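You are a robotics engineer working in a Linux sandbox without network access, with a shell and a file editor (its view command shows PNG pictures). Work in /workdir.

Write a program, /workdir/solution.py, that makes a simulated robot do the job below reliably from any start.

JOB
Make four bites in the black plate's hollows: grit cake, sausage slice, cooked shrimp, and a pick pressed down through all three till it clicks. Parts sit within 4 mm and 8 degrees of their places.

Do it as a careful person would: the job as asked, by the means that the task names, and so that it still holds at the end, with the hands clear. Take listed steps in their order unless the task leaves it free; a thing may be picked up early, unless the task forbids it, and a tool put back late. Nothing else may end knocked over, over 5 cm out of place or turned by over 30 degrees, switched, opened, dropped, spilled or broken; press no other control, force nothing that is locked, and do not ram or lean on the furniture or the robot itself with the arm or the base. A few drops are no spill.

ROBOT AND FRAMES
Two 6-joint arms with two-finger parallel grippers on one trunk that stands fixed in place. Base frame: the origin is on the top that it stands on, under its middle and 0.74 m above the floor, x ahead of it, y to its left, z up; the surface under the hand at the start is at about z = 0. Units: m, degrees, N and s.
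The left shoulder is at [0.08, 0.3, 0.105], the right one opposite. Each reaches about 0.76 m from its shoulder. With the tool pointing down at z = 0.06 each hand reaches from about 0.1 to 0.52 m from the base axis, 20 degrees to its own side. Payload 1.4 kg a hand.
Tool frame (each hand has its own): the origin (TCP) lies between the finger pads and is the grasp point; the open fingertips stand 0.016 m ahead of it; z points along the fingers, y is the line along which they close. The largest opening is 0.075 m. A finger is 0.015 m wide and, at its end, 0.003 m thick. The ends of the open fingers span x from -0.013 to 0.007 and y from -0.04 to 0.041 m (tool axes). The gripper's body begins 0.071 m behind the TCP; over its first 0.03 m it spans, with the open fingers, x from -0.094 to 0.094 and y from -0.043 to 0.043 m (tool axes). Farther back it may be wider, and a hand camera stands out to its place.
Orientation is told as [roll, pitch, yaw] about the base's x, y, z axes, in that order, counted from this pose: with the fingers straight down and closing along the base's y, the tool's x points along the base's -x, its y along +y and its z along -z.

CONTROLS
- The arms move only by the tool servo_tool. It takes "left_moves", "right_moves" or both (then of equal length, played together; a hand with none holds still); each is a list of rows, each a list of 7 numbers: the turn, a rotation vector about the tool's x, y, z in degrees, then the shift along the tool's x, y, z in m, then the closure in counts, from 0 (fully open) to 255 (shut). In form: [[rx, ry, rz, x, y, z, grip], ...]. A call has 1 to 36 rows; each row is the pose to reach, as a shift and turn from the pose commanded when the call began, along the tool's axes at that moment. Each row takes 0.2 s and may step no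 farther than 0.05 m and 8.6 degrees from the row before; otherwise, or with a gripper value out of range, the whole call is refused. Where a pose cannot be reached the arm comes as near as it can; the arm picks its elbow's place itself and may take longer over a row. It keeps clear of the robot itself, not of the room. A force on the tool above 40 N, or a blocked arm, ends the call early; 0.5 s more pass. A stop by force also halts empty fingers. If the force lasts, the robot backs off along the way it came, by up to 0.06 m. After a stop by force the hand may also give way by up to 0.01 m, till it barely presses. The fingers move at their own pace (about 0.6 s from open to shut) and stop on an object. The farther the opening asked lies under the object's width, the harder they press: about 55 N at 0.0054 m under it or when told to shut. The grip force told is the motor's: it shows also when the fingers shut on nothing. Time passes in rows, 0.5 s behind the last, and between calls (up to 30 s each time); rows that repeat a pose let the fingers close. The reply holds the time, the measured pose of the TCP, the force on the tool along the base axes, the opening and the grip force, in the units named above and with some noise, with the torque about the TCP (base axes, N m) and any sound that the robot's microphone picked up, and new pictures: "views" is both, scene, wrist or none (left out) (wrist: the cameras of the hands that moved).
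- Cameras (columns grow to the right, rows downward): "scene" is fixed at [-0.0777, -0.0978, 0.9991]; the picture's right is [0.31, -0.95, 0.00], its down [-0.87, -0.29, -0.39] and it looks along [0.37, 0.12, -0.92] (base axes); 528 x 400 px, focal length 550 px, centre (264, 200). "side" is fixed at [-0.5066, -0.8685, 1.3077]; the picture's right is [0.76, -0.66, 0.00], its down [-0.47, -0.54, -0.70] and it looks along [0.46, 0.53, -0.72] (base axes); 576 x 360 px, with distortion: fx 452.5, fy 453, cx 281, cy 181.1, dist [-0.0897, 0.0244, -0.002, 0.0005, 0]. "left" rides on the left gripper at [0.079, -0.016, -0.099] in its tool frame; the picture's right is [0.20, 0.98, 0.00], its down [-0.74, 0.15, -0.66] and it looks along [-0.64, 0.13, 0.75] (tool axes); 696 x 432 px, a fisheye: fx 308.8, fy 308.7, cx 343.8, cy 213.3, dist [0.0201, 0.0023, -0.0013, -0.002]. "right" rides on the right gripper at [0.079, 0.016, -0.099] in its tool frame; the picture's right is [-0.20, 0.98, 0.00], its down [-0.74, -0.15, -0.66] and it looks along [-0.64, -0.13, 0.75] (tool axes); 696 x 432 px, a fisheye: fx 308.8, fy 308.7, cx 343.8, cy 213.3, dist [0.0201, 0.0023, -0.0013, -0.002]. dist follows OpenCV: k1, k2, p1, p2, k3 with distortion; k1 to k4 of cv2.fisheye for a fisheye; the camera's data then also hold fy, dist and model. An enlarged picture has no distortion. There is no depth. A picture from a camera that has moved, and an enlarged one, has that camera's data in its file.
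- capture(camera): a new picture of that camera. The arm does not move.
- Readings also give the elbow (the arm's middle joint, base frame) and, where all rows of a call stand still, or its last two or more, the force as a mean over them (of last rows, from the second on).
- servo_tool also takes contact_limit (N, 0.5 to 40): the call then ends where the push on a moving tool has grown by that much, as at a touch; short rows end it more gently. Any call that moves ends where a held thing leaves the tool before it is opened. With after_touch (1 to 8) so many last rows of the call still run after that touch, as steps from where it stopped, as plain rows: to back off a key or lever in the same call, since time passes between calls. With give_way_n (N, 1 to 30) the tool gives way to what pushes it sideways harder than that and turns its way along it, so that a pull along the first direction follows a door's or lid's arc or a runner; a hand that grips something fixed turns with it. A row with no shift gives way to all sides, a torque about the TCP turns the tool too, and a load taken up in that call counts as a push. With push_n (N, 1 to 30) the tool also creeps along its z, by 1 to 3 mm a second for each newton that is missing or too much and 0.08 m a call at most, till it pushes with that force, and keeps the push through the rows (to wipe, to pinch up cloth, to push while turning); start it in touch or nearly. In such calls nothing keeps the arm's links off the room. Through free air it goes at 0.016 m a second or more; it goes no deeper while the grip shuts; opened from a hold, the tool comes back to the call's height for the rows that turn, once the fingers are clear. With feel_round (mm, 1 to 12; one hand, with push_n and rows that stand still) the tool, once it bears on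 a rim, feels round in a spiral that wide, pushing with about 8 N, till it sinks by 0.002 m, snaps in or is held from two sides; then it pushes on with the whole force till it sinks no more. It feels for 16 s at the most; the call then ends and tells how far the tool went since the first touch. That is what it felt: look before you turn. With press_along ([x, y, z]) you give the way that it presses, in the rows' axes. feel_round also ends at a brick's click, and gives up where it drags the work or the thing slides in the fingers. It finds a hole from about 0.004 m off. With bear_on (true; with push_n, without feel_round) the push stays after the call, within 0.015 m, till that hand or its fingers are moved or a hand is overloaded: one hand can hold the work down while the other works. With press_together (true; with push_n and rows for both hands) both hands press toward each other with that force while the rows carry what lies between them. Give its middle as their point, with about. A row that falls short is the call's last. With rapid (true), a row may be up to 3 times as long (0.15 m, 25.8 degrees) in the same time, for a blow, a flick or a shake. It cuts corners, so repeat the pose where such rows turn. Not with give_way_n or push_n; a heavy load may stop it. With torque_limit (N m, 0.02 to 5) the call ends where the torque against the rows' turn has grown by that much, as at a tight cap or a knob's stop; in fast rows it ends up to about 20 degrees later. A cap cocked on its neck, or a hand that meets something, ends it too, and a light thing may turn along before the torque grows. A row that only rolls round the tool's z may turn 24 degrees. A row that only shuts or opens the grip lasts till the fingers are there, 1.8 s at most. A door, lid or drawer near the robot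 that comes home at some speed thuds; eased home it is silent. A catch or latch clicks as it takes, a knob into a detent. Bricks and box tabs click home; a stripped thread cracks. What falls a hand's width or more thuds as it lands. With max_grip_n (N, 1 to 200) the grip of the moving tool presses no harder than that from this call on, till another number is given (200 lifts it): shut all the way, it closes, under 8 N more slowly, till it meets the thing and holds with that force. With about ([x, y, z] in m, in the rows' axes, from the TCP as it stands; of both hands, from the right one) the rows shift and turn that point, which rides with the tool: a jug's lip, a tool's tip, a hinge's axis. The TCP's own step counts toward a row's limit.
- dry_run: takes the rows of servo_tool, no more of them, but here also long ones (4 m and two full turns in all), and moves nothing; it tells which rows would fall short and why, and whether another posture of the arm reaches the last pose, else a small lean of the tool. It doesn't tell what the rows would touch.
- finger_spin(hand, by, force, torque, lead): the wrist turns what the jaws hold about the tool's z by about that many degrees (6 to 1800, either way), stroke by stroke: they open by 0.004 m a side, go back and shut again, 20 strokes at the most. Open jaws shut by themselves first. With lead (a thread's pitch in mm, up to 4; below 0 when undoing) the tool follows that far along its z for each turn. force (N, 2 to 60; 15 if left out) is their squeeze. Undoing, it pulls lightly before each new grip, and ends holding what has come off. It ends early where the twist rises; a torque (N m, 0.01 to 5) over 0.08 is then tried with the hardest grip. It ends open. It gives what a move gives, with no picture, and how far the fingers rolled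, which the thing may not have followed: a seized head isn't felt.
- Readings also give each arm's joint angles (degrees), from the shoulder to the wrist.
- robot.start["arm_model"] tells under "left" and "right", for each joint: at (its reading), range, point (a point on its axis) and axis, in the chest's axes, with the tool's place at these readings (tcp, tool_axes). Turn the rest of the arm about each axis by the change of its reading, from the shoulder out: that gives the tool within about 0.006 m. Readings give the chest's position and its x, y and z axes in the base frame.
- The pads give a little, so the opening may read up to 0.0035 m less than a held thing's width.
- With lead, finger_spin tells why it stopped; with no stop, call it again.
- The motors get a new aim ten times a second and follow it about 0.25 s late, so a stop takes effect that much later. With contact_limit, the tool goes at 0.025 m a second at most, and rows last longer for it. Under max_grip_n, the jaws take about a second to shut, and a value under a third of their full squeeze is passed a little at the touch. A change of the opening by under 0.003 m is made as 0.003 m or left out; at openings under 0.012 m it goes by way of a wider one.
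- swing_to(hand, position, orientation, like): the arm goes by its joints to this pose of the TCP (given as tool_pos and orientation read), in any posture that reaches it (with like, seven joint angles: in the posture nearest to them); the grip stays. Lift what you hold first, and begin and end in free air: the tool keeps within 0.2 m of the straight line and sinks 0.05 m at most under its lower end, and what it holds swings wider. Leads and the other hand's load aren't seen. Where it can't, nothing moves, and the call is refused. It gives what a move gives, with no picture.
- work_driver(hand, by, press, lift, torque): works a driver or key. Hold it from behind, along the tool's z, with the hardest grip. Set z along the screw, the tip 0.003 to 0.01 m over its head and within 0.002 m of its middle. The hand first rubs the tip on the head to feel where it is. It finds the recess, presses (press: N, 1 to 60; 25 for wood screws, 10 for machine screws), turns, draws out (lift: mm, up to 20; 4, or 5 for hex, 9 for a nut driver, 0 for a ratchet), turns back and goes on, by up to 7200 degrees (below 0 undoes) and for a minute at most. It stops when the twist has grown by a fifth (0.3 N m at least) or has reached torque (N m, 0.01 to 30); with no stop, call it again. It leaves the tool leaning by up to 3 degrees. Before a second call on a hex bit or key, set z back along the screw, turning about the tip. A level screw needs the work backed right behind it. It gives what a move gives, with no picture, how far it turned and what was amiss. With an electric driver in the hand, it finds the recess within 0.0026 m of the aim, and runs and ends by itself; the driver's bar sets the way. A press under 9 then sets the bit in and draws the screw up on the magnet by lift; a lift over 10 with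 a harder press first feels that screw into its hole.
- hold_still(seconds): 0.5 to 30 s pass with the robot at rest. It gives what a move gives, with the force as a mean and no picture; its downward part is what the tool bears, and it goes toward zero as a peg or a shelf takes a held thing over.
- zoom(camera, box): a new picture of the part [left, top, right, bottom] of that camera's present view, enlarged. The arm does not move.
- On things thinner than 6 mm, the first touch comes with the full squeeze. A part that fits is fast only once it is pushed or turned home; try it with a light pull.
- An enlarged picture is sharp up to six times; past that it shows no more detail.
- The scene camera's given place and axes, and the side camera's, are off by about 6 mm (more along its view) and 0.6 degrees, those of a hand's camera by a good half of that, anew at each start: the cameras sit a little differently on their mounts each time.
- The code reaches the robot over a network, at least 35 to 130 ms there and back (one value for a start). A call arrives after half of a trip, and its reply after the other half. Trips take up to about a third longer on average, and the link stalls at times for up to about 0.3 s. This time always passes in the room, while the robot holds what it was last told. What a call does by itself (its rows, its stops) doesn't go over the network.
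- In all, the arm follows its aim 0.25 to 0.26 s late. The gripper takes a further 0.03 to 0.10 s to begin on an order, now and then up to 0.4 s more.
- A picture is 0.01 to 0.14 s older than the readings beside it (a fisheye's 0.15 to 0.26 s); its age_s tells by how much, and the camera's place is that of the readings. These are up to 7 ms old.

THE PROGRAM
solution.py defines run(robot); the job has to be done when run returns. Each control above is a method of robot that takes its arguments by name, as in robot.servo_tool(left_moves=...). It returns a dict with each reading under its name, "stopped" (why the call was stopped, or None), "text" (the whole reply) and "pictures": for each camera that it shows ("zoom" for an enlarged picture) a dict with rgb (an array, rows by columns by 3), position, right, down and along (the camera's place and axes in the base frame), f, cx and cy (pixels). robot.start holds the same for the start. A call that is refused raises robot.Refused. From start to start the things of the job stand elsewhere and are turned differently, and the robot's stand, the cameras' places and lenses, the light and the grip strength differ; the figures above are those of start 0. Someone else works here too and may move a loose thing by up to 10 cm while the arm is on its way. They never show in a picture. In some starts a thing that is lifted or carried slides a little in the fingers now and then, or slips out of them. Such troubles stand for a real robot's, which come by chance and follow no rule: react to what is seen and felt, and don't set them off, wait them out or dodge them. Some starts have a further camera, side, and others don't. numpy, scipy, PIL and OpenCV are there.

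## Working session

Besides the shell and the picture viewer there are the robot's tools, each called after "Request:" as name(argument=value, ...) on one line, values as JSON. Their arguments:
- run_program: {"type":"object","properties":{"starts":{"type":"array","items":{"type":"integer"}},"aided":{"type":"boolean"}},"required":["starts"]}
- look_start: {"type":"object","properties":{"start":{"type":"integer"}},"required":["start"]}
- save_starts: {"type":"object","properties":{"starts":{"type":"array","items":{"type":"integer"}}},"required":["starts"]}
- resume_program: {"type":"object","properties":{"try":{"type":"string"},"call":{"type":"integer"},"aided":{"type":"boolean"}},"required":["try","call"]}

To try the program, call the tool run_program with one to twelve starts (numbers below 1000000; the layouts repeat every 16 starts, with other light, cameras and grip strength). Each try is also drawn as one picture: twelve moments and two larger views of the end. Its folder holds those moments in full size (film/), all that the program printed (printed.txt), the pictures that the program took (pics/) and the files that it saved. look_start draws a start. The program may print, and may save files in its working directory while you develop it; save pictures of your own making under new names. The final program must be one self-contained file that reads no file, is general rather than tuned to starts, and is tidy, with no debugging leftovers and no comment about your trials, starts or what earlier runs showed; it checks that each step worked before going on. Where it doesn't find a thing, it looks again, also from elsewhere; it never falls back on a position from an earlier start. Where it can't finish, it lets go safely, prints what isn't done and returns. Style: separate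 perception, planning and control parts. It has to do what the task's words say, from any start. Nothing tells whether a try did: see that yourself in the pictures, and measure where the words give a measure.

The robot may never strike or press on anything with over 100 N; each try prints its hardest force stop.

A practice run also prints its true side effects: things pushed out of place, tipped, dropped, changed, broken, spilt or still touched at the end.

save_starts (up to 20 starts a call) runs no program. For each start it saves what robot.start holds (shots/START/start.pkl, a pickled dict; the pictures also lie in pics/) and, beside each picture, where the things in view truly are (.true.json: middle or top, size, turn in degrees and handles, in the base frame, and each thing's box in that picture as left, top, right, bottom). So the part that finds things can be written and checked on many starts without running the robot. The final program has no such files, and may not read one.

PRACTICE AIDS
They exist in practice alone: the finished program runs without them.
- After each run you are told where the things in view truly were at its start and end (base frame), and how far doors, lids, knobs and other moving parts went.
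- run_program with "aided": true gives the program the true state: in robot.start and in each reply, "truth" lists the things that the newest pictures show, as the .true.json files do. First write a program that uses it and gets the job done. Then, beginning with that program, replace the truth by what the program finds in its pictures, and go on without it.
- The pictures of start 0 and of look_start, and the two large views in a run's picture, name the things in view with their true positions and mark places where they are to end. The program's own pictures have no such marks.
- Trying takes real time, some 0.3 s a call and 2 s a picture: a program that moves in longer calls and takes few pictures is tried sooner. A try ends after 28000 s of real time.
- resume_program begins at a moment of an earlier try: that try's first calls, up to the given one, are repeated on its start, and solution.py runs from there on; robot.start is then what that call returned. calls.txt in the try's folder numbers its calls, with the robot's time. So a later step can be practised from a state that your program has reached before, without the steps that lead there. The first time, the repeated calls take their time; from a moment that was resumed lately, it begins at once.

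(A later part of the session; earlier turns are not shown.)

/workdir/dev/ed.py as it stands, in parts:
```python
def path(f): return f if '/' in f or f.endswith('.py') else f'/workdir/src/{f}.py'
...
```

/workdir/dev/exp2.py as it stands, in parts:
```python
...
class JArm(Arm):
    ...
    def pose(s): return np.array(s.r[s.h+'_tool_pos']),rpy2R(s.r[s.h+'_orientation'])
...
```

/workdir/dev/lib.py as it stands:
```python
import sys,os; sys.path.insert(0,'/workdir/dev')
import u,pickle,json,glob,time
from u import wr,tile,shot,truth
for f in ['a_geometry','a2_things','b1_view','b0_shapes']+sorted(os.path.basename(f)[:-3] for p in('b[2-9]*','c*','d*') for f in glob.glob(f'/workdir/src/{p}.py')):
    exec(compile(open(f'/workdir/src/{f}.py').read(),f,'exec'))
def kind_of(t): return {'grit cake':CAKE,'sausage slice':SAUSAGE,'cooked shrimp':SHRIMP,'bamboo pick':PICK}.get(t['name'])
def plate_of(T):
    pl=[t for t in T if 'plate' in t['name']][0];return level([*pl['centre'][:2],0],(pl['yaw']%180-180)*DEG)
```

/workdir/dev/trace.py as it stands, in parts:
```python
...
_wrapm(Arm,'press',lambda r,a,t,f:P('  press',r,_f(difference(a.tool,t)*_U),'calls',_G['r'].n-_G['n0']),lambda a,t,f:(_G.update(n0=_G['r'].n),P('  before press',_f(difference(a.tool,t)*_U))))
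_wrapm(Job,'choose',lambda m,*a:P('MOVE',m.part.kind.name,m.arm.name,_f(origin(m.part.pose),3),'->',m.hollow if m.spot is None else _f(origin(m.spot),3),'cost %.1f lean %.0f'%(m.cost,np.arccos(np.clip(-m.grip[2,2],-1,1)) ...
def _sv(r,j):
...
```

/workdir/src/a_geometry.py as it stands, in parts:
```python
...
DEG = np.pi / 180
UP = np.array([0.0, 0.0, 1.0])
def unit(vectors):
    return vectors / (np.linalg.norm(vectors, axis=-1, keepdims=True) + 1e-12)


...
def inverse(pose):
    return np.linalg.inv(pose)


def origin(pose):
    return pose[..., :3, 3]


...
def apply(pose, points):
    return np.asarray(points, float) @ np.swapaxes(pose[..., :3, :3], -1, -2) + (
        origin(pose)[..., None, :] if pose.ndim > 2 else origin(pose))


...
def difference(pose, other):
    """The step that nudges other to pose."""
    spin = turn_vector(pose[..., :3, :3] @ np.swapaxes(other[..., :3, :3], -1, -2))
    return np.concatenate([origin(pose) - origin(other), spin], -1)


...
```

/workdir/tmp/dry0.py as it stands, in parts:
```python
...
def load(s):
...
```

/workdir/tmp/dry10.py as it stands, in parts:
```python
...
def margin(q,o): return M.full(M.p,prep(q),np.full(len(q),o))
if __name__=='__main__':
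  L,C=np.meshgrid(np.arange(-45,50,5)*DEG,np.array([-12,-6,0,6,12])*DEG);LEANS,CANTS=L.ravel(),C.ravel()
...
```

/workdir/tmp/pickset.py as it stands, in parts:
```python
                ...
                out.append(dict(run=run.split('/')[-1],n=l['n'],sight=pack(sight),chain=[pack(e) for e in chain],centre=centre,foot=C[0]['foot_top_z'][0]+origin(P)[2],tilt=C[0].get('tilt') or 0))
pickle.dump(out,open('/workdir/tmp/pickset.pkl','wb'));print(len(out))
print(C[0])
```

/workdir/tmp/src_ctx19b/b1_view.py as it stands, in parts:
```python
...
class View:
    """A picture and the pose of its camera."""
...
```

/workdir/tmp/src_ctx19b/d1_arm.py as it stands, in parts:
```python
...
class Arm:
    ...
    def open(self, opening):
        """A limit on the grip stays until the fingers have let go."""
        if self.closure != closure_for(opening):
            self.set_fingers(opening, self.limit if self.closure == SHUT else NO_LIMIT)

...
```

```bash
cd /workdir && cat > tmp/pickeval.py <<'EOF'
import sys; sys.path.insert(0,"/workdir/dev")
from lib import *
np.set_printoptions(suppress=True,precision=1,linewidth=200)
D=pickle.load(open('/workdir/tmp/pickset.pkl','rb'))
def vw(e):
    v=View(u.load(e['file']),e['pose']);v.hidden=np.unpackbits(e['hidden'])[:v.hidden.size].reshape(v.hidden.shape);v.colours=np.where(v.hidden[...,None],np.nan,v.colours);return v
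def lean_of(d): return np.arccos(-d['chain'][0]['tool'][2,2])/DEG
def err(d,pose):
    e=d['chain'][-1];c=apply(pose,0.039*UP);los=origin(pose)-origin(e['pose']);a=unit(los*[1,1,0]);s=np.cross(UP,a)
    x=(c-d['centre'])*1e3
    return np.array([x@a,x@s,(origin(pose)[2]-d['foot'])*1e3,np.arccos(pose[2,2])/DEG,d['tilt']])
def report(E):
    E=np.array(E);Ls=np.array([lean_of(d) for d in D]);first=np.array([len(d['chain'])==2 for d in D])
    for lo,hi in((0,19),(19,26),(26,32),(32,50)):
        m=(Ls>=lo)&(Ls<hi)&first;e=E[m]
        print('lean',lo,hi,m.sum(),'mean',e.mean(0),'sd',e.std(0),'max along',np.sort(abs(e[:,0]))[-4:])
    m=~first;e=E[m];print('later',m.sum(),'mean',e.mean(0),'sd',e.std(0),'max along',np.sort(abs(e[:,0]))[-4:])
if __name__=='__main__':
    E=[err(d,d['chain'][-1]['result']) for d in D];report(E)
    for d,e in zip(D,E):
        if lean_of(d)>32 or abs(e[0])>2.5:
            c=d['chain'][0];print(d['run'],d['n'],len(d['chain']),'lean %.0f'%lean_of(d),e,'first d',difference(inverse(c['tool'])@c['result'],inverse(c['tool'])@c['prior'])*([1e3]*3+[1/DEG]*3),'sight z %.1f'%(origin(d['sight']['result'])[2]*1e3))
EOF
python tmp/pickeval.py
```

```text
lean 0 19 193 mean [ 0.   0.2 -0.1  0.7  0.7] sd [0.7 0.5 0.6 0.5 0.6] max along [1.7 1.8 1.9 2.3]
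lean 19 26 42 mean [-0.4 -0.1  0.5  0.7  0.7] sd [0.6 0.4 0.6 0.6 0.7] max along [1.4 1.6 1.8 1.8]
lean 26 32 29 mean [-0.2  0.   0.5  0.4  0.4] sd [0.9 0.5 0.5 0.2 0.6] max along [1.5 1.5 1.5 1.7]
lean 32 50 22 mean [-0.2 -0.1  0.8  0.6  0.9] sd [2.1 0.5 0.9 0.3 0.9] max along [1.7 1.8 5.1 7.4]
later 13 mean [-0.7  0.3  1.   1.3  2. ] sd [1.7 0.5 0.8 1.6 3.5] max along [1.2 1.5 4.  4.5]
069_start39 251 2 lean 35 [-1.8 -0.2  0.7  1.   1. ] first d [ 2.6 -0.3 -2.1 -0.   3.1  0. ] sight z 5.2
069_start42 347 2 lean 36 [-1.3  0.4  1.1  0.3  0. ] first d [ 2.3  0.1 -2.  -0.5  2.9  0.4] sight z 5.8
069_start47 312 2 lean 35 [0.5 0.  0.6 0.8 1. ] first d [ 2.8 -0.2 -2.4 -0.1  3.4  0. ] sight z 5.3
070_start55 303 2 lean 35 [-0.9  0.8  1.6  1.2  1. ] first d [ 0.2  0.2 -0.7 -0.4  0.7  0.3] sight z 5.6
070_start58 256 2 lean 36 [-0.7  0.3  1.2  0.3  0. ] first d [ 1.9 -0.3 -2.1 -0.1  2.6  0.1] sight z 5.6
070_start63 371 2 lean 35 [-0.9 -0.4  0.8  0.7  1. ] first d [ 1.8 -0.6 -2.   0.3  2.5 -0.2] sight z 5.4
073_start71 252 2 lean 35 [-0.8 -0.1  0.8  0.2  1. ] first d [ 1.9 -0.1 -1.6 -0.1  2.4  0.1] sight z 5.3
073_start79 316 2 lean 35 [ 0.4 -0.8  1.1  0.6  1. ] first d [ 2.9 -0.1 -2.2 -0.2  3.4  0.1] sight z 5.7
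076_start87 321 2 lean 35 [-0.8  0.4  1.1  0.1  0. ] first d [ 1.1 -0.4 -2.8 -0.   2.4  0. ] sight z 5.8
076_start87 333 3 lean 35 [-0.4  0.1  1.   1.4  1. ] first d [ 1.1 -0.4 -2.8 -0.   2.4  0. ] sight z 5.8
076_start87 347 4 lean 35 [-0.7  0.3  1.   0.9  1. ] first d [ 1.1 -0.4 -2.8 -0.   2.4  0. ] sight z 5.8
076_start90 304 2 lean 35 [ 0.8 -0.6  0.1  0.7  0. ] first d [ 2.5  0.  -2.6 -0.4  3.1  0.3] sight z 4.8
079_start15 452 2 lean 35 [-0.  -0.7  1.7  0.5  1. ] first d [ 2.8 -0.3 -2.4  0.1  3.4 -0.1] sight z 5.4
079_start31 401 2 lean 35 [ 0.5 -0.4  1.1  0.5  1. ] first d [ 1.1  0.2 -2.4 -0.3  2.3  0.2] sight z 5.6
079_start47 290 2 lean 35 [-0.5 -0.1  0.8  0.2  0. ] first d [ 2.  -0.6 -1.9  0.2  2.6 -0.2] sight z 5.4
081_start15 389 2 lean 35 [-0.2 -0.6  0.4  0.7  1. ] first d [ 2.4 -0.6 -2.2  0.2  3.  -0.2] sight z 5.5
081_start31 338 2 lean 35 [ 0.3 -0.4  0.8  0.3  1. ] first d [ 2.7 -0.3 -2.3 -0.   3.3  0. ] sight z 5.6
081_start95 249 2 lean 35 [ 0.  -0.2  0.3  0.4  0. ] first d [ 2.5  0.  -2.2 -0.2  3.1  0.1] sight z 5.6
082_start202 302 2 lean 35 [-1.7  0.9  1.6  0.2  0. ] first d [ 2.5  0.4 -2.6 -0.4  3.3  0.3] sight z 5.8
082_start207 354 2 lean 35 [ 0.8 -0.7  0.3  0.4  1. ] first d [ 3.7  0.1 -2.5 -0.3  4.   0.2] sight z 5.7
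082_start207 365 3 lean 35 [1.5 0.1 0.6 0.6 1. ] first d [ 3.7  0.1 -2.5 -0.3  4.   0.2] sight z 5.7
084_start215 249 2 lean 35 [-1.6  0.3  1.2  0.5  1. ] first d [ 1.8 -0.4 -1.5  0.2  2.2 -0.1] sight z 5.3
084_start218 263 2 lean 36 [-5.1  0.6  3.2  0.9  4. ] first d [ 0.8  0.1 -4.1 -0.9  3.   0.6] sight z 6.0
084_start218 277 3 lean 36 [-4.5 -0.2  3.   4.1  8. ] first d [ 0.8  0.1 -4.1 -0.9  3.   0.6] sight z 6.0
084_start218 295 4 lean 36 [-4.   0.9  2.7  5.6 12. ] first d [ 0.8  0.1 -4.1 -0.9  3.   0.6] sight z 6.0
084_start218 395 2 lean 35 [ 7.4 -0.  -2.2  1.4  3. ] first d [-1.5  2.1 -4.8 -2.6  1.4  1.8] sight z 4.6
084_start220 322 2 lean 35 [ 1.2 -0.2  0.2  0.3  1. ] first d [-0.8  0.2 -0.3 -0.2 -0.2  0.1] sight z 4.5
```

```bash
cd /workdir && ls && cmp solution.py tmp/final_a.py && echo same && wc -l solution.py && ls runs | tail -3
```

```text
dev
pics
runs
shots
solution.py
src
start0
tmp
same
1961 solution.py
085_start1009
085_start1010
085_start1011
```

```bash
cd /workdir && cat src/d2_job.py
```

```text
LOOKOUT_AZIMUTHS = np.array([40, -20, -80, 145, 100]) * DEG
FLAT = np.array([1, 1, 0, 0, 0, 1])
MOST_SETBACKS = 20
MOST_ATTEMPTS = 4  # to place a part before it is put back and taken anew


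class Job:
    """Surveys the table and moves the parts one by one, checking each."""

    def __init__(self, robot):
        self.robot = robot
        self.arms = [Arm(robot, name) for name in ("right", "left")]
        self.world = World([arm.kinematics for arm in self.arms])
        self.scene_pose = camera_pose(robot.start["pictures"]["scene"])
        self.busy = None  # the arm that is not parked
        self.last_goal = None  # an arm and the posture that it was sent to
        self.move, self.in_hand = None, None  # of the part that is held
        self.came_from, self.attempts = None, 0
        self.phantoms = []  # parts that were not there when the hand came
        self.maybes = []  # doubtful finds since the last survey

    # ------------------------------------------------------------------ getting about

    def go(self, arm, posture, slack=0.003):
        """Takes an arm to a posture, with the other one parked."""
        if np.isnan(posture).any():
            raise NoWay(f"the {arm.name} arm is too short")
        if self.busy is not arm:
            self.park()
            arm.aim = None
        load = load_balls(self.move.part.kind, self.in_hand) if self.move and self.move.arm is arm else ()
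        self.last_goal = arm, posture
        space = self.world.space(arm.kinematics, slack=slack)
        route = plan_route(space, arm.angles, posture, arm.opening, load, arm.barred_leg)
        if route is None:
            raise NoWay(f"the {arm.name} arm has no free way")
        self.busy = arm
        arm.travel(route)

    def park(self):
        if self.busy:
            self.go(self.busy, parked(self.busy.kinematics))
            self.busy = None

    def shun(self):
        if self.last_goal:
            arm, posture = self.last_goal
            self.world.shunned[arm.kinematics].append(posture)

    def fold_arms(self):
        """Parks the arms before anything is known of the table: up first, then aside."""
        for arm in self.arms:
            kinematics = arm.kinematics
            folded = np.r_[arm.angles[0], parked(kinematics)[1:4], arm.angles[4:]]
            arm.travel([arm.angles, *raised(kinematics, arm.angles, 0.07), folded, parked(kinematics)])

    # ------------------------------------------------------------------ looking

    def scene_view(self):
        return View(self.robot.capture(camera="scene")["pictures"]["scene"], self.scene_pose)

    def overview(self, arm):
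        """All that a hand's camera sees."""
        picture = self.robot.capture(camera=arm.name)["pictures"][arm.name]
        return hand_view(Snapshot(picture, arm.angles, arm.opening), arm.kinematics, arm.mount)

    def viewpoints(self, view):
        """This view; then, while more are asked for, that of each parked hand after a swing high over the table."""
        yield view
        for arm in self.arms:
            arm.aim = None
            arm.travel([arm.angles, lookout(arm.kinematics, LOOKOUT_AZIMUTHS[1])])
            other = self.overview(arm)
            arm.travel([arm.angles, parked(arm.kinematics)])
            yield other

    def close_up(self, camera, whole, part):
        point = apply(part.pose, part.kind.height * UP)
        middle, half = whole.project(point), max(0.06 * whole.scale(point), 50)
        box = np.clip([middle - half, middle + half], 0, whole.rgb.shape[1::-1]).astype(int).ravel().tolist()
        return View(self.robot.zoom(camera=camera, box=box)["pictures"]["zoom"], whole.pose)

    def locate_plate(self, view):
        """The first time, the plate's size also tells how high the scene camera is."""
        doubt, fits = spread(0.01, 0.01 if self.world.plate is None else 0.0001, 0.01, 3), []
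        for other in self.viewpoints(view):
            guess = find_plate(TopView(other, PLATE_SIZE[2]))
            if other is not view:
                guess = search(view, PLATE_OUTLINE, guess, 0.14, np.arange(-9, 10, 3) * DEG)[0]
            fits.append(refine(view, PLATE_OUTLINE, guess, doubt, (5, 4, 3, 2)))
            if fits[0].support > VERY_SURE:
                break
        fit = best_fit(fits)
        if fit.support < SURE:
            raise Setback("the plate is not to be seen")
        self.world.move_plate(level(origin(fit.pose) * [1, 1, 0], heading(fit.pose)))
        view.pose = self.scene_pose = shifted(self.scene_pose, -origin(fit.pose) * UP)

    def locate_card(self, view):
        """The arms keep clear of the recipe card and of the wall behind it."""
        for other in self.viewpoints(view):
            guess = find_card(TopView(other, 0.0))
            fit = refine(other, CARD_SHAPE, guess, spread(0.02, 0.0001, 0.01, 3), (10, 8, 6, 4, 3))
            if fit.support > SURE:
                self.world.card = fit.pose
            if self.world.card is not None:
                return
        raise Setback("the recipe card is not to be seen")

    def locate_part(self, view, part, reach, most_turn=24):
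        """Measures a loose part; anew if it may lie at another height than was expected."""
        def measure(part, reach, most_turn):
            seen = measure_part(view, part, reach, 0.0002 if self.world.on_plate(part) else 0.001, most_turn)
            resting = seen.pose if part.kind is PICK else self.world.laid(seen, origin(view.pose))
            return seen, Part(part.kind, resting, seen.score)

        seen, laid = measure(part, reach, most_turn)
        if abs(origin(laid.pose)[2] - origin(part.pose)[2]) < 0.002:
            return laid
        _, again = measure(laid, 0.006, 8)
        return again if again.score > seen.score - 0.1 else seen

    def add_parts(self, camera, whole, table):
        """Adds the loose parts that a view shows, each confirmed in a close-up. What fell may also lie on a bite."""
        world = self.world
        found = find_parts(whole.without(solids(world.loose + world.placed()), 1), table)
        candidates = [(part, 0.008) for part in found if not world.behind_card(part, origin(whole.pose))]
        candidates += [(Part(kind, world.site(hollow) @ level(KINDS[len(bite)].seat * UP)), 0.045, 180)
                       for hollow, bite in enumerate(world.bites) if bite for kind in KINDS[len(bite):-1]]
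        for candidate, *reach in candidates:
            wanted = world.short_of(candidate.kind) and not is_among(candidate, world.loose)
            if wanted and whole.shows(origin(candidate.pose)):
                part = self.locate_part(self.close_up(camera, whole, candidate), candidate, *reach)
                if not is_among(part, world.loose):
                    certain = part.score > VERY_SURE and not is_among(part, self.phantoms)
                    (world.loose if certain else self.maybes).append(part)

    def add_if_short(self, parts):
        for part in parts:
            if self.world.short_of(part.kind) and not is_among(part, self.world.loose):
                self.world.loose.append(part)

    def review_bite(self, whole, hollow):
        """Strikes off the parts of a bite that no longer show there, unless something covers them."""
        world = self.world
        for part in reversed(world.stack(hollow)):
            covered = any(apart(part.pose, stray.pose) < 0.04 for stray in world.strays())
            if covered or not world.in_sight(part, origin(whole.pose)):
                break
            if measure_part(self.close_up("scene", whole, part), part, 0.004, 0.0002).score > SURE:
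                break
            world.bites[hollow].pop()

    def survey(self):
        """Finds everything afresh with the arms parked. Parts that do not show are taken to lie where they did."""
        self.park()
        world, view = self.world, self.scene_view()
        self.locate_plate(view)
        self.locate_card(view)
        top = TopView(view, 0.0)
        earlier, world.loose, self.maybes = world.loose, world.strays(), []
        self.add_parts("scene", view, top.table)
        placed = len(world.placed())
        for hollow in range(len(HOLLOWS)):
            self.review_bite(view, hollow)
        if len(world.placed()) < placed:
            self.add_parts("scene", view, top.table)
        self.add_if_short(earlier)
        world.map_table([top, TopView(View(self.robot.start["pictures"]["scene"], self.scene_pose), 0.0)])

    def search_further(self):
        """While parts are missing, each arm swings round to uncover the table and to look for itself.

        If that does not help, the likeliest of the doubtful finds are taken on trust.
        """
        for arm, azimuth in itertools.product(self.arms, LOOKOUT_AZIMUTHS):
            if not any(self.world.short_of(kind) for kind in KINDS):
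                break
            try:
                self.go(arm, lookout(arm.kinematics, azimuth))
            except NoWay:
                continue
            self.add_parts("scene", self.scene_view(), None)
            self.add_parts(arm.name, self.overview(arm), None)
        doubts = {part: 0.1 * sum(is_among(part, [other]) for other in self.phantoms) - part.score
                  for part in self.maybes}
        self.add_if_short(part for part in sorted(doubts, key=doubts.get) if part.score > 0.8 * SURE)

    def calibrate_arm(self, arm):
        """Finds an arm's errors from its views of the plate, and ties it to the scene camera there."""
        kinematics, plate, snapshots = arm.kinematics, self.world.plate, []
        arm.open(FULL_OPENING)
        for posture in calibration_postures(self.world.space(kinematics, slack=0.02), plate):
            with contextlib.suppress(NoWay):
                self.go(arm, posture, 0.02)
                snapshots.append(arm.snapshot())
        self.park()
        self.locate_plate(self.scene_view())
        if len(snapshots) < 4 or apart(plate, self.world.plate) > 0.003:
            raise Setback("the plate was not seen often enough in one place")
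        mount, support = find_mount(snapshots, arm.mount)
        mount, seen, misfits = calibrate(snapshots, kinematics, mount, plate, 0.012)
        if support < SURE or np.sum(misfits < 6) < len(misfits) - 1:
            kinematics.set_errors(USUAL_ERRORS[:6], USUAL_ERRORS[6:12])
            raise Setback(f"the {arm.name} hand's views of the plate do not agree")
        arm.mount, arm.calibrated, kinematics.stand = mount, True, plate @ inverse(seen) @ kinematics.stand

    def align(self, view):
        """Puts the plate where a hand's view shows it."""
        world = self.world
        fit = measure_plate(view.without(solids(world.loose + world.placed()), 8), world.plate)
        if fit.support < SURE or apart(fit.pose, world.plate) > 0.01:
            raise Setback("the plate is not where it was")
        world.move_plate(level(origin(fit.pose), heading(fit.pose)))

    def find_again(self, arm, part, reach):
        """Measures a loose part under the hand. Returns how far off it was."""
        view = arm.look()
        if self.world.on_plate(part):
            self.align(view)
        seen = self.locate_part(view, part, reach)
        if seen.score < SURE:
            self.world.loose.remove(part)
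            self.phantoms.append(part)
            raise Setback(f"a {part.kind.name} is no longer where it was")
        miss, part.pose = difference(seen.pose, part.pose), seen.pose
        return miss

    # ------------------------------------------------------------------ taking

    def choose(self, kind, hollows):
        """The next move towards this step, with less room if it must be. What lies astray on the plate comes first."""
        world, strays = self.world, self.world.strays()
        parts = strays[:1] or [part for part in world.loose if part.kind is kind]
        if not parts:
            raise Setback(f"no {kind.name} is to be found")
        lacking = world.lacking(parts[0].kind)[:len(parts)]
        if strays:
            lacking = [min(hollows, key=lambda hollow: apart(world.site(hollow), parts[0].pose))]
        for world.least_room in (LEAST_ROOM, 0, -LEAST_ROOM):
            move = choose_move(world, self.arms, parts, lacking, hollows, self.busy)
            if move.cost >= NO_WAY or move.part.kind is not kind or len(strays) > 1:
                move = choose_relay(world, self.arms, move.part, move.hollow)
            if move.cost < NO_WAY:
                return move
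        raise Setback(f"a {move.part.kind.name} lies out of reach")

    def sight(self, move):
        """Brings the open hand over the part and looks. Tells whether the part lies as planned for."""
        arm, part, kind = move.arm, move.part, move.part.kind
        if self.busy is not arm:
            self.park()
        arm.open(kind.width + PLAY_TO_TAKE)
        self.go(arm, arm.kinematics.solve(hover(part.pose @ move.grip, kind)))
        miss = self.find_again(arm, part, 0.02)
        return np.linalg.norm(miss[:2]) < 0.009 and abs(miss[5]) < 10 * DEG

    def take(self, move):
        arm, part, kind = move.arm, move.part, move.part.kind
        tool = shifted(part.pose @ move.grip, 0.0007 * self.world.on_plate(part) * UP)
        if not arm.may_go(tool):
            raise NoWay(f"the {arm.name} arm would meet the robot's body")
        for height, within in ((0.005, 0.002), (0, 0.001)):
            miss = arm.settle(shifted(tool, height * UP), PAD_POINT, within, within)
            if np.linalg.norm(miss[:3]) > 0.004:
                raise Setback(f"the fingers did not get round a {kind.name}")
        if not arm.grasp(kind):
            arm.open(kind.width + PLAY_TO_TAKE)
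            raise Setback(f"the fingers did not close on a {kind.name}")
        self.world.loose.remove(part)
        self.world.retakes[kind, move.hollow] += self.world.on_plate(part)
        off_middle = (origin(inverse(arm.tool) @ part.pose) - origin(inverse(move.grip)))[1]
        self.move, self.in_hand = move, frame([0, -off_middle, 0]) @ inverse(arm.tool) @ part.pose
        self.came_from, self.attempts, tool = part.pose, 0, arm.tool
        arm.rise(kind.lift)
        self.check_load()
        if kind is PICK:
            self.came_from = level([*origin(tool @ self.in_hand)[:2], origin(part.pose)[2]])

    def check_load(self):
        """Measures how the held part sits in the fingers, and returns the rest of that view."""
        arm, kind = self.move.arm, self.move.part.kind
        view = arm.look()
        held = measure_held(view, Part(kind, arm.tool @ self.in_hand), arm.tool, arm.opening)
        if held.score > (0.8 * SURE if arm.holds(kind) else VERY_SURE):
            self.in_hand = inverse(arm.tool) @ held.pose
        elif not arm.holds(kind):
            self.move = None
            arm.open(kind.width + PLAY_TO_TAKE)
            raise Setback(f"the {kind.name} has left the fingers")
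        elif self.move.spot is not self.came_from:
            self.turn_back()
            raise NoWay(f"the {kind.name} sits askew in the fingers")
        return view.without(solids([held]), 5)

    def turn_back(self):
        """The held part is to go back to where it came from."""
        self.move = self.move._replace(hollow=None, spot=self.came_from)

    # ------------------------------------------------------------------ placing

    def target(self):
        move = self.move
        return move.spot if move.hollow is None else self.world.goal(move.part.kind, move.hollow)

    def check_bite(self, view, hollow):
        """The top part of a bite must still sit well; else it has to be placed anew."""
        for part in self.world.stack(hollow)[-1:]:
            seen = measure_part(view, part, 0.012, 0.0002)
            if seen.score < SURE:
                self.world.bites[hollow].pop()
                raise Setback(f"the {part.kind.name} of bite {hollow + 1} is not to be seen")
            if apart(seen.pose, part.pose) > 0.003 or abs(wrap(heading(seen.pose) - heading(part.pose))) > 10 * DEG:
                self.world.bites[hollow].pop()
                self.world.loose.append(seen)
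                if not self.world.accept(seen, hollow):
                    self.turn_back()
                    raise NoWay(f"the {part.kind.name} of bite {hollow + 1} has moved")
            else:
                half_way = nudged(part.pose, difference(seen.pose, part.pose) * FLAT / 2)
                self.world.bites[hollow][-1].pose = inverse(self.world.site(hollow)) @ half_way

    def bring(self):
        """Carries the held part over its target and looks at both. Returns the pose for the part."""
        arm, kind = self.move.arm, self.move.part.kind
        spin, cost = choose_release(self.world.space(arm.kinematics), kind, self.target(), self.in_hand)
        if np.isinf(cost) and self.move.spot is not self.came_from:
            self.turn_back()
            raise NoWay(f"the {kind.name} cannot be left as it is held")
        self.go(arm, arm.kinematics.solve(hover(self.target() @ spin @ inverse(self.in_hand), kind)))
        view = self.check_load()
        if self.move.hollow is not None:
            self.align(view)
            self.check_bite(view, self.move.hollow)
        return self.target() @ spin

    def set_down(self, arm, tool):
        """Brings the part just over its place. If it were pressed on, the hand would sink as the fingers open."""
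        def lower_to(height, *tolerances):
            return height - arm.settle(shifted(tool, height * UP), origin(self.in_hand), *tolerances)[2]

        reached = lower_to(0.007)
        if reached < 0.011:
            reached = lower_to(0.0012, 0.0009, 0.003, 5)
        elif self.move.hollow is not None:
            raise Setback(f"something lies under the {self.move.part.kind.name}")
        if reached > 0.0026:
            lower_to(reached + 0.001, 0.0009, 0.003, 5)

    def thread(self, arm, tool):
        """Leads the pick's tip through the shrimp's curl and down the holes. Tells whether it went in."""
        for height, tries in ((0.046, 7), (0.03, 7), (0.021, 1)):
            miss = arm.settle(shifted(tool, height * UP), origin(self.in_hand), tries=tries)
            if np.linalg.norm(miss[:2]) > 0.0025 or miss[2] < -0.0035:
                return False
        for height, leeway in ((0.01, 0.004), (0.005, 0.005)):
            arm.slide(shifted(tool, height * UP), 0.004)
            if difference(arm.tool, tool)[2] > height + leeway:
                return False
        return True

    def set_pick(self, arm, tool):
        """Stands the pick in the holder, or presses it home in a bite."""
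        arm.snapped = False
        forces = range(3, 15 + 4 * self.attempts, 3)
        if not self.thread(arm, tool) or (self.move.hollow is not None and not arm.press(tool, forces)):
            arm.rise(PICK.lift - difference(arm.tool, tool)[2])
            raise NoWay("the pick did not go home")

    def centre_bite(self, arm, tool, hollow):
        """The press drags a bite aside; it is eased back by its pick until it is seen in the hollow's middle."""
        height = origin(arm.tool @ self.in_hand)[2] + 0.001
        for _ in range(3):
            view, pick = arm.look(), Part(PICK, arm.tool @ self.in_hand)
            self.align(view)
            seen = measure_bite(view, self.world.stack(hollow)) or [pick]
            miss = np.mean([origin(self.world.site(hollow)) - origin(part.pose) for part in seen], axis=0)
            if np.linalg.norm(miss[:2]) < 0.001:
                break
            tool = shifted(tool, np.r_[(origin(pick.pose) + miss)[:2], height] - origin(tool @ self.in_hand))
            arm.settle(tool, origin(self.in_hand), tries=5, rise=0.003)

    def place(self):
        """Leaves the held part at its target. It counts for a bite if it is then seen to sit well."""
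        self.attempts += 1
        if self.attempts > MOST_ATTEMPTS:
            self.turn_back()
        arm, kind, hollow = self.move.arm, self.move.part.kind, self.move.hollow
        part = Part(kind, self.bring())
        tool = part.pose @ inverse(self.in_hand)
        (self.set_pick if kind is PICK else self.set_down)(arm, tool)
        self.move = None
        self.world.loose.append(part)
        if kind is PICK and hollow is not None:
            self.world.accept(part, hollow)
            with contextlib.suppress(Setback):
                self.centre_bite(arm, tool, hollow)
        arm.let_go(kind.width)
        arm.rise(kind.lift)
        arm.slide(hover(tool, kind))
        if part in self.world.loose:
            self.find_again(arm, part, 0.012)
            if hollow is not None:
                self.world.accept(part, hollow)

    # ------------------------------------------------------------------ the whole

    def get_clear(self):
        """Lifts the hand out of the work, and puts back what it still holds."""
        if self.busy:
            height = min(origin(self.busy.kinematics.tool(self.last_goal[1]))[2], 0.14)
            self.busy.rise(max(height - origin(self.busy.tool)[2], 0.005))
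        if self.move:
            self.turn_back()
            with contextlib.suppress(Setback):
                self.check_load()
        if self.move:
            self.place()

    def take_stock(self):
        """Gets clear of the work and finds out how things stand."""
        if self.world.plate is None:
            self.fold_arms()
        self.get_clear()
        self.survey()
        for arm in self.arms:
            if not arm.calibrated:
                self.calibrate_arm(arm)
        self.search_further()

    def build(self):
        for _ in range(3 * len(KINDS) * len(HOLLOWS)):
            try:
                if self.move:
                    self.place()
                elif step := self.world.next_step():
                    move = self.choose(*step)
                    if self.sight(move) and not (move.hollow is not None and self.world.accept(move.part, move.hollow)):
                        self.take(move)
                else:
                    return
            except NoWay:
                self.shun()

    def work(self):
        """Builds until a survey finds all four bites whole."""
        for _ in range(MOST_SETBACKS):
            try:
                self.take_stock()
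                if not self.world.next_step():
                    return
                self.build()
            except (Setback, self.robot.Refused) as setback:
                print(f"Setback: {setback}.")
                self.shun()
        for _ in range(MOST_ATTEMPTS):
            with contextlib.suppress(Setback):
                self.get_clear()
                return self.park()

    def report(self):
        for hollow, bite in enumerate(self.world.bites):
            lacks = ", ".join(kind.name for kind in KINDS[len(bite):])
            print(f"Bite {hollow + 1}:", f"not done, it lacks: {lacks}." if lacks else "done.")


def run(robot):
    job = Job(robot)
    job.work()
    job.report()
```

```bash
cd /workdir && cat src/b5_measure.py src/b0_shapes.py src/a2_things.py
```

```text
SURE, VERY_SURE = 0.5, 0.75  # the share of its edges that must be met for a thing that is expected, and for a new one


def trial_turns(kind, most=24):
    return np.arange(-most, most + 1, 8) * DEG if kind is SHRIMP else (0.0,)


def measure_part(view, part, reach, height_doubt=0.001, most_turn=24):
    """A part that stands within reach of where it is expected. Its score is the share of its edges that were met."""
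    shape = SHRIMP_ON_SLICE if part.kind is SHRIMP and origin(part.pose)[2] > 0.03 else SHAPES[part.kind]
    pose = search(view, shape, part.pose, reach, trial_turns(part.kind, most_turn))[0]
    fit = refine(view, shape, pose, spread(0.01, height_doubt, 0.1, 20 if part.kind is SHRIMP else 0.01))
    return Part(part.kind, fit.pose, fit.support)


def measure_held(view, part, tool, opening):
    """A part in the fingers, which may have slid and turned between the pads."""
    shape, across, upward = HELD_SHAPES[part.kind], tool[:3, 1], part.pose[:3, 2]
    if part.kind is SHRIMP:
        shape = shape.squashed(across @ part.pose[:3, :3], np.clip(opening / SHRIMP_WIDTH, 0.8, 1))
    axes = np.column_stack([np.cross(across, upward), across, upward])
    lever = apply(tool, PAD_POINT) - origin(part.pose)
    turns = np.array({SHRIMP: (0.5, 1, 6), PICK: (1.5, 4, 0.01)}.get(part.kind, (0.01,) * 3)) * DEG
    freedom = np.block([[axes, np.cross(lever, axes.T).T], [0 * axes, axes]]) * [0.0007, 0.0007, 0.002, *turns]
    if part.kind is PICK:
        starts, reaches = shifted(part.pose, np.outer([0, -0.004, -0.008], upward)), (24, 16, 10, 6, 4, 3, 3)
    else:
        starts, reaches = [part.pose, search(view, shape, part.pose, 0.01, trial_turns(part.kind))[0]], (10, 6, 4, 3, 3)
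    fit = best_fit(refine(view, shape, start, freedom @ freedom.T, reaches, part.pose) for start in starts)
    return Part(part.kind, fit.pose, fit.support)


def measure_bite(view, bite):
    """Those of a finished bite's cake and shrimp that show."""
    seen = [measure_part(view.without(solids(bite[layer + 1:]), 5), bite[layer], 0.006) for layer in (0, 2)]
    return [part for part in seen if part.score > SURE]


def measure_plate(view, plate):
    """The plate in a hand's view, near where it is expected."""
    pose = search(view, PLATE_SHAPE, plate, 0.012)[0]
    return refine(view, PLATE_SHAPE, pose, spread(0.004, 0.0015, 0.1, 1))


def solids(parts):
    return [piece for part in parts for piece in HELD_SHAPES[part.kind].solid(part.pose)]


def is_among(part, others):
    return any(apart(part.pose, other.pose) < 0.02 for other in others)


class Shape:
    """A thing as convex pieces, each given by points, and the rims of its dark holes.

    colour weighs redness, yellowness and lightness so that the thing, or each piece, stands out by about 1.
    Only the part of the outline within the span of heights is looked for.
    """

    def __init__(self, pieces, colour, step, rims=(), span=(-1, 1)):
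        self.pieces, self.step, self.rims, self.span = pieces, step, rims, span
        self.colours = np.broadcast_to(colour, (len(pieces), 3))

    def edges(self, view, pose):
        """Points on its edges in its own frame, the outward normals in the picture and the colour inside."""
        eye = origin(inverse(pose) @ view.pose)
        ahead = np.vstack(self.pieces).mean(0) - eye
        aside = np.cross(ahead, np.eye(3)[abs(ahead).argmin()])
        axes = np.array([aside, np.cross(ahead, aside), ahead])

        def flat(points):
            local = (points - eye) @ unit(axes).T
            return local[:, :2] / local[:, 2:]

        hulls = [piece[cv2.convexHull(np.float32(flat(piece) * 1e3), returnPoints=False)[:, 0]]
                 for piece in self.pieces]
        walks = [self.walk(hull) for hull in hulls]
        points, tangents = np.concatenate(walks, axis=1)
        colours = np.repeat(self.colours, [len(walk[0]) for walk in walks], axis=0)
        free, spots = (points[:, 2] > self.span[0]) & (points[:, 2] < self.span[1]), flat(points)
        for hull in map(flat, hulls):
            sides, offsets = np.roll(hull, -1, 0) - hull, spots[:, None] - hull
            depth = (sides[:, 0] * offsets[..., 1] - sides[:, 1] * offsets[..., 0]) / np.linalg.norm(sides, axis=1)
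            free &= depth.min(1) < 1e-5
        points, tangents, colours = points[free], tangents[free], colours[free]
        for rim, least, most in self.rims:
            outward = unit(rim - rim.mean(0))
            facing = np.sum(outward * unit(eye - rim), axis=1)
            shown = (facing > least) & (facing < most)
            points, tangents = np.vstack([points, rim[shown]]), np.vstack([tangents, np.cross(outward[shown], UP)])
        along = view.project(apply(pose, points + 1e-4 * tangents)) - view.project(apply(pose, points))
        normals = unit(along[:, ::-1] * [1, -1])
        return points, normals, np.vstack([colours, np.tile(DARK, (len(points) - len(colours), 1))])

    def walk(self, corners):
        """Evenly spaced points round a closed line, and its direction at each."""
        sides = np.roll(corners, -1, 0) - corners
        lengths = np.linalg.norm(sides, axis=1)
        marks = np.arange(self.step / 2, lengths.sum(), self.step)
        side = np.searchsorted(np.cumsum(lengths), marks)
        tangents = sides[side] / lengths[side, None]
        return corners[side] + (marks - np.cumsum(lengths)[side] + lengths[side])[:, None] * tangents, tangents

    def squashed(self, direction, share):
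        """The same, only that share as wide in one direction."""
        shape = copy.copy(self)
        shape.pieces = [piece - (1 - share) * np.outer((piece - SHRIMP_MIDDLE) @ direction, direction)
                        for piece in self.pieces]
        return shape

    def solid(self, pose):
        return [apply(pose, piece) for piece in self.pieces]


def lathe(profile):
    """Points on a round body, from pairs of radius and height."""
    return np.vstack([ring(*pair) for pair in profile])


def ball(x, y, z, radius):
    latitudes = np.linspace(-70, 70, 8) * DEG
    return lathe(zip(radius * np.cos(latitudes), radius * np.sin(latitudes)))[::3] + [x, y, z]


def plate_body():
    half = PLATE_SIZE[:2] / 2 - PLATE_CORNER
    body = lathe([(PLATE_CORNER, 0), (PLATE_CORNER, 0.011), (PLATE_CORNER - 0.001, PLATE_SIZE[2])])
    return np.vstack([body + [x * half[0], y * half[1], 0] for x in (-1, 1) for y in (-1, 1)])


def fingers(opening):
    """Both fingers in the tool's frame."""
    finger = FINGER + [0, opening / 2, 0]
    return Shape([piece * [1, side, 1] for piece in (finger[:7], finger[4:]) for side in (-1, 1)], DARK, 0.001)


DARK = np.array([0, 0, -4.0])
FINGER = 1e-3 * np.array([
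    [5.4, 0, 15.8], [5.6, 2.8, 16.6], [-5.1, 0, 15.9], [-17.8, 0, 1.8],
    [5.9, 7.7, -11.4], [5.5, 0.8, -10.9], [-29.5, 0.9, -10.4],
    [6.2, 22.3, -46.9], [3, 26.7, -53.2], [-52.8, 1.8, -46.8], [5.6, 3.7, -55.9], [-25.5, 29, -66]])
# A shrimp is a row of balls (x, y, z, radius) round its curl, which opens towards x, and a flat tail fan.
SHRIMP_BALLS = 1e-3 * np.array([
    [10.3, 10.0, 7.4, 7.3], [4.9, 13.0, 7.2, 8.2], [-1.0, 13.5, 7.0, 8.6], [-6.2, 11.8, 6.8, 8.9],
    [-10.4, 8.7, 6.6, 8.3], [-12.9, 4.3, 6.4, 7.7], [-13.8, -0.6, 6.1, 7.1], [-12.8, -5.6, 5.5, 6.4],
    [-9.9, -9.8, 5.0, 5.7], [-5.5, -12.8, 4.5, 5.0], [-0.2, -13.9, 3.9, 4.2], [5.4, -12.7, 3.4, 3.4]])
SHRIMP_FAN = 1e-3 * np.array([
    [7.4, -17.9, 2.2], [9.2, -9.4, 2.1], [20.6, -9.3, 2.1], [21, -15.6, 2.7], [18.8, -19.9, 2.8], [13.6, -25, 2]])

CARD_SHAPE = Shape([np.array([[up * np.sin(CARD_LEAN), side * CARD_WIDTH / 2, up * np.cos(CARD_LEAN)]
                              for up in (0, CARD_LENGTH) for side in (-1, 1)])], (-2, -4, 1), 0.005)
PLATE_OUTLINE = Shape([plate_body()], (-3, -3, 0), 0.004)
PLATE_SHAPE = Shape([plate_body()], (-3, -3, 0), 0.003, [
    rim for hollow in HOLLOWS
    for rim in ((ring(0.0295, 0.012) + hollow, -0.15, 1), (ring(0.0279, 0.0107) + hollow, -1, -0.3))], (0.01, 1))
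SHAPES = {
    CAKE: Shape([lathe([(0.025, 0), (0.0262, 0.003), (0.0262, 0.017), (0.025, 0.020)])], (-1, 4, 0), 0.0015,
                [(ring(HOLE_RADIUS, CAKE.height), -1, 1)]),
    SAUSAGE: Shape([lathe([(0.021, 0.0088), (0.0205, 0.010)])], (3, 0, 0), 0.0015,
                   [(ring(HOLE_RADIUS, SAUSAGE.height), -1, 1)]),
    SHRIMP: Shape([np.vstack([ball(*first), ball(*second)]) for first, second in zip(SHRIMP_BALLS, SHRIMP_BALLS[1:])]
                  + [SHRIMP_FAN], (3, 2, 0), 0.0015),
    PICK: Shape([lathe([(0.004, 0.060), (0.007, 0.064), (0.007, 0.074), (0.004, 0.078)])], (2, 0, 0), 0.001),
}
SHRIMP_ON_SLICE = Shape(SHAPES[SHRIMP].pieces, (2, 0, 2), 0.0015)
PICK_SHAFT = lathe([(0.0004, 0), (0.002, 0.009), (0.002, 0.061)])
# The grip squashes the outline of a cake or slice, so only its hole counts while it is held.
HELD_SHAPES = {
    **{kind: Shape(SHAPES[kind].pieces, DARK, 0.01, SHAPES[kind].rims, span=(0, 0)) for kind in (CAKE, SAUSAGE)},
    SHRIMP: SHAPES[SHRIMP],
    PICK: Shape([*SHAPES[PICK].pieces, PICK_SHAFT], [(2, 0, 0), (-1, 2.5, 0)], 0.001, span=(-1, 0.067)),
}


@dataclass(frozen=True)
class Kind:
    name: str
    radius: float
    height: float
    seat: float  # the height of its underside in a finished bite
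    width: float  # the opening at which the fingers touch it
    force: float  # with which the fingers shut on it, in N; 0 where shutting may dent it
    clearance: float  # of the fingertips over its underside
    lift: float  # how far it goes straight up and down
    lean: float  # of the hand, where there is a choice


CAKE = Kind("grit cake", 0.026, 0.020, 0.007, 0.0495, 2.5, 0.008, 0.045, 5 * DEG)
SAUSAGE = Kind("sausage slice", 0.021, 0.010, 0.027, 0.042, 0, 0.0025, 0.045, 5 * DEG)
SHRIMP = Kind("shrimp", 0.022, 0.015, 0.037, 0.0408, 0, 0.002, 0.045, 5 * DEG)
PICK = Kind("pick", 0.007, 0.078, 0.011, 0.013, 40, 0.059, 0.056, 15 * DEG)
KINDS = (CAKE, SAUSAGE, SHRIMP, PICK)

# The recipe card's steps: which part goes into which hollows, counted from the left.
STEPS = [(CAKE, (0, 1, 2, 3)), *[(kind, hollows) for hollows in ((0,), (1, 2, 3)) for kind in KINDS[1:]]]
SHRIMP_MIDDLE, SHRIMP_WIDTH = np.array([0.0008, 0.0019, 0]), 0.041  # between fingers that just touch it
SHRIMP_TURN = 119 * DEG  # of its open side from the plate's x, as the card draws it

PLATE_SIZE = np.array([0.324, 0.092, 0.012])
PLATE_CORNER = 0.0203
HOLLOWS = np.array([[x, 0, 0] for x in (-0.117, -0.039, 0.039, 0.117)])  # the plate's x points to the robot's right
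HOLLOW_RADIUS = 0.0295
HOLE_RADIUS = 0.0033
TRAY_FLOOR, HOLDER_FLOOR = 0.004, 0.005
STANDS = {SHRIMP: (0.05, 0.0), PICK: (0.032, 0.03)}  # radius and height of the piece of tray or holder under one part
PICK_HEAD = 0.069  # its middle, from the tip
CARD_WIDTH, CARD_LENGTH, CARD_LEAN = 0.42, 0.297, 32 * DEG
WALL_BEHIND_CARD = 0.19

FULL_OPENING = 0.075
FINGERS_DOWN = np.diag([-1.0, 1.0, -1.0])
PAD_POINT = np.array([-0.001, 0, 0.012])  # in tool axes; it meets a held part's axis


@dataclass(eq=False)
class Part:
    kind: Kind
    pose: np.ndarray
    score: float = 0.0
```

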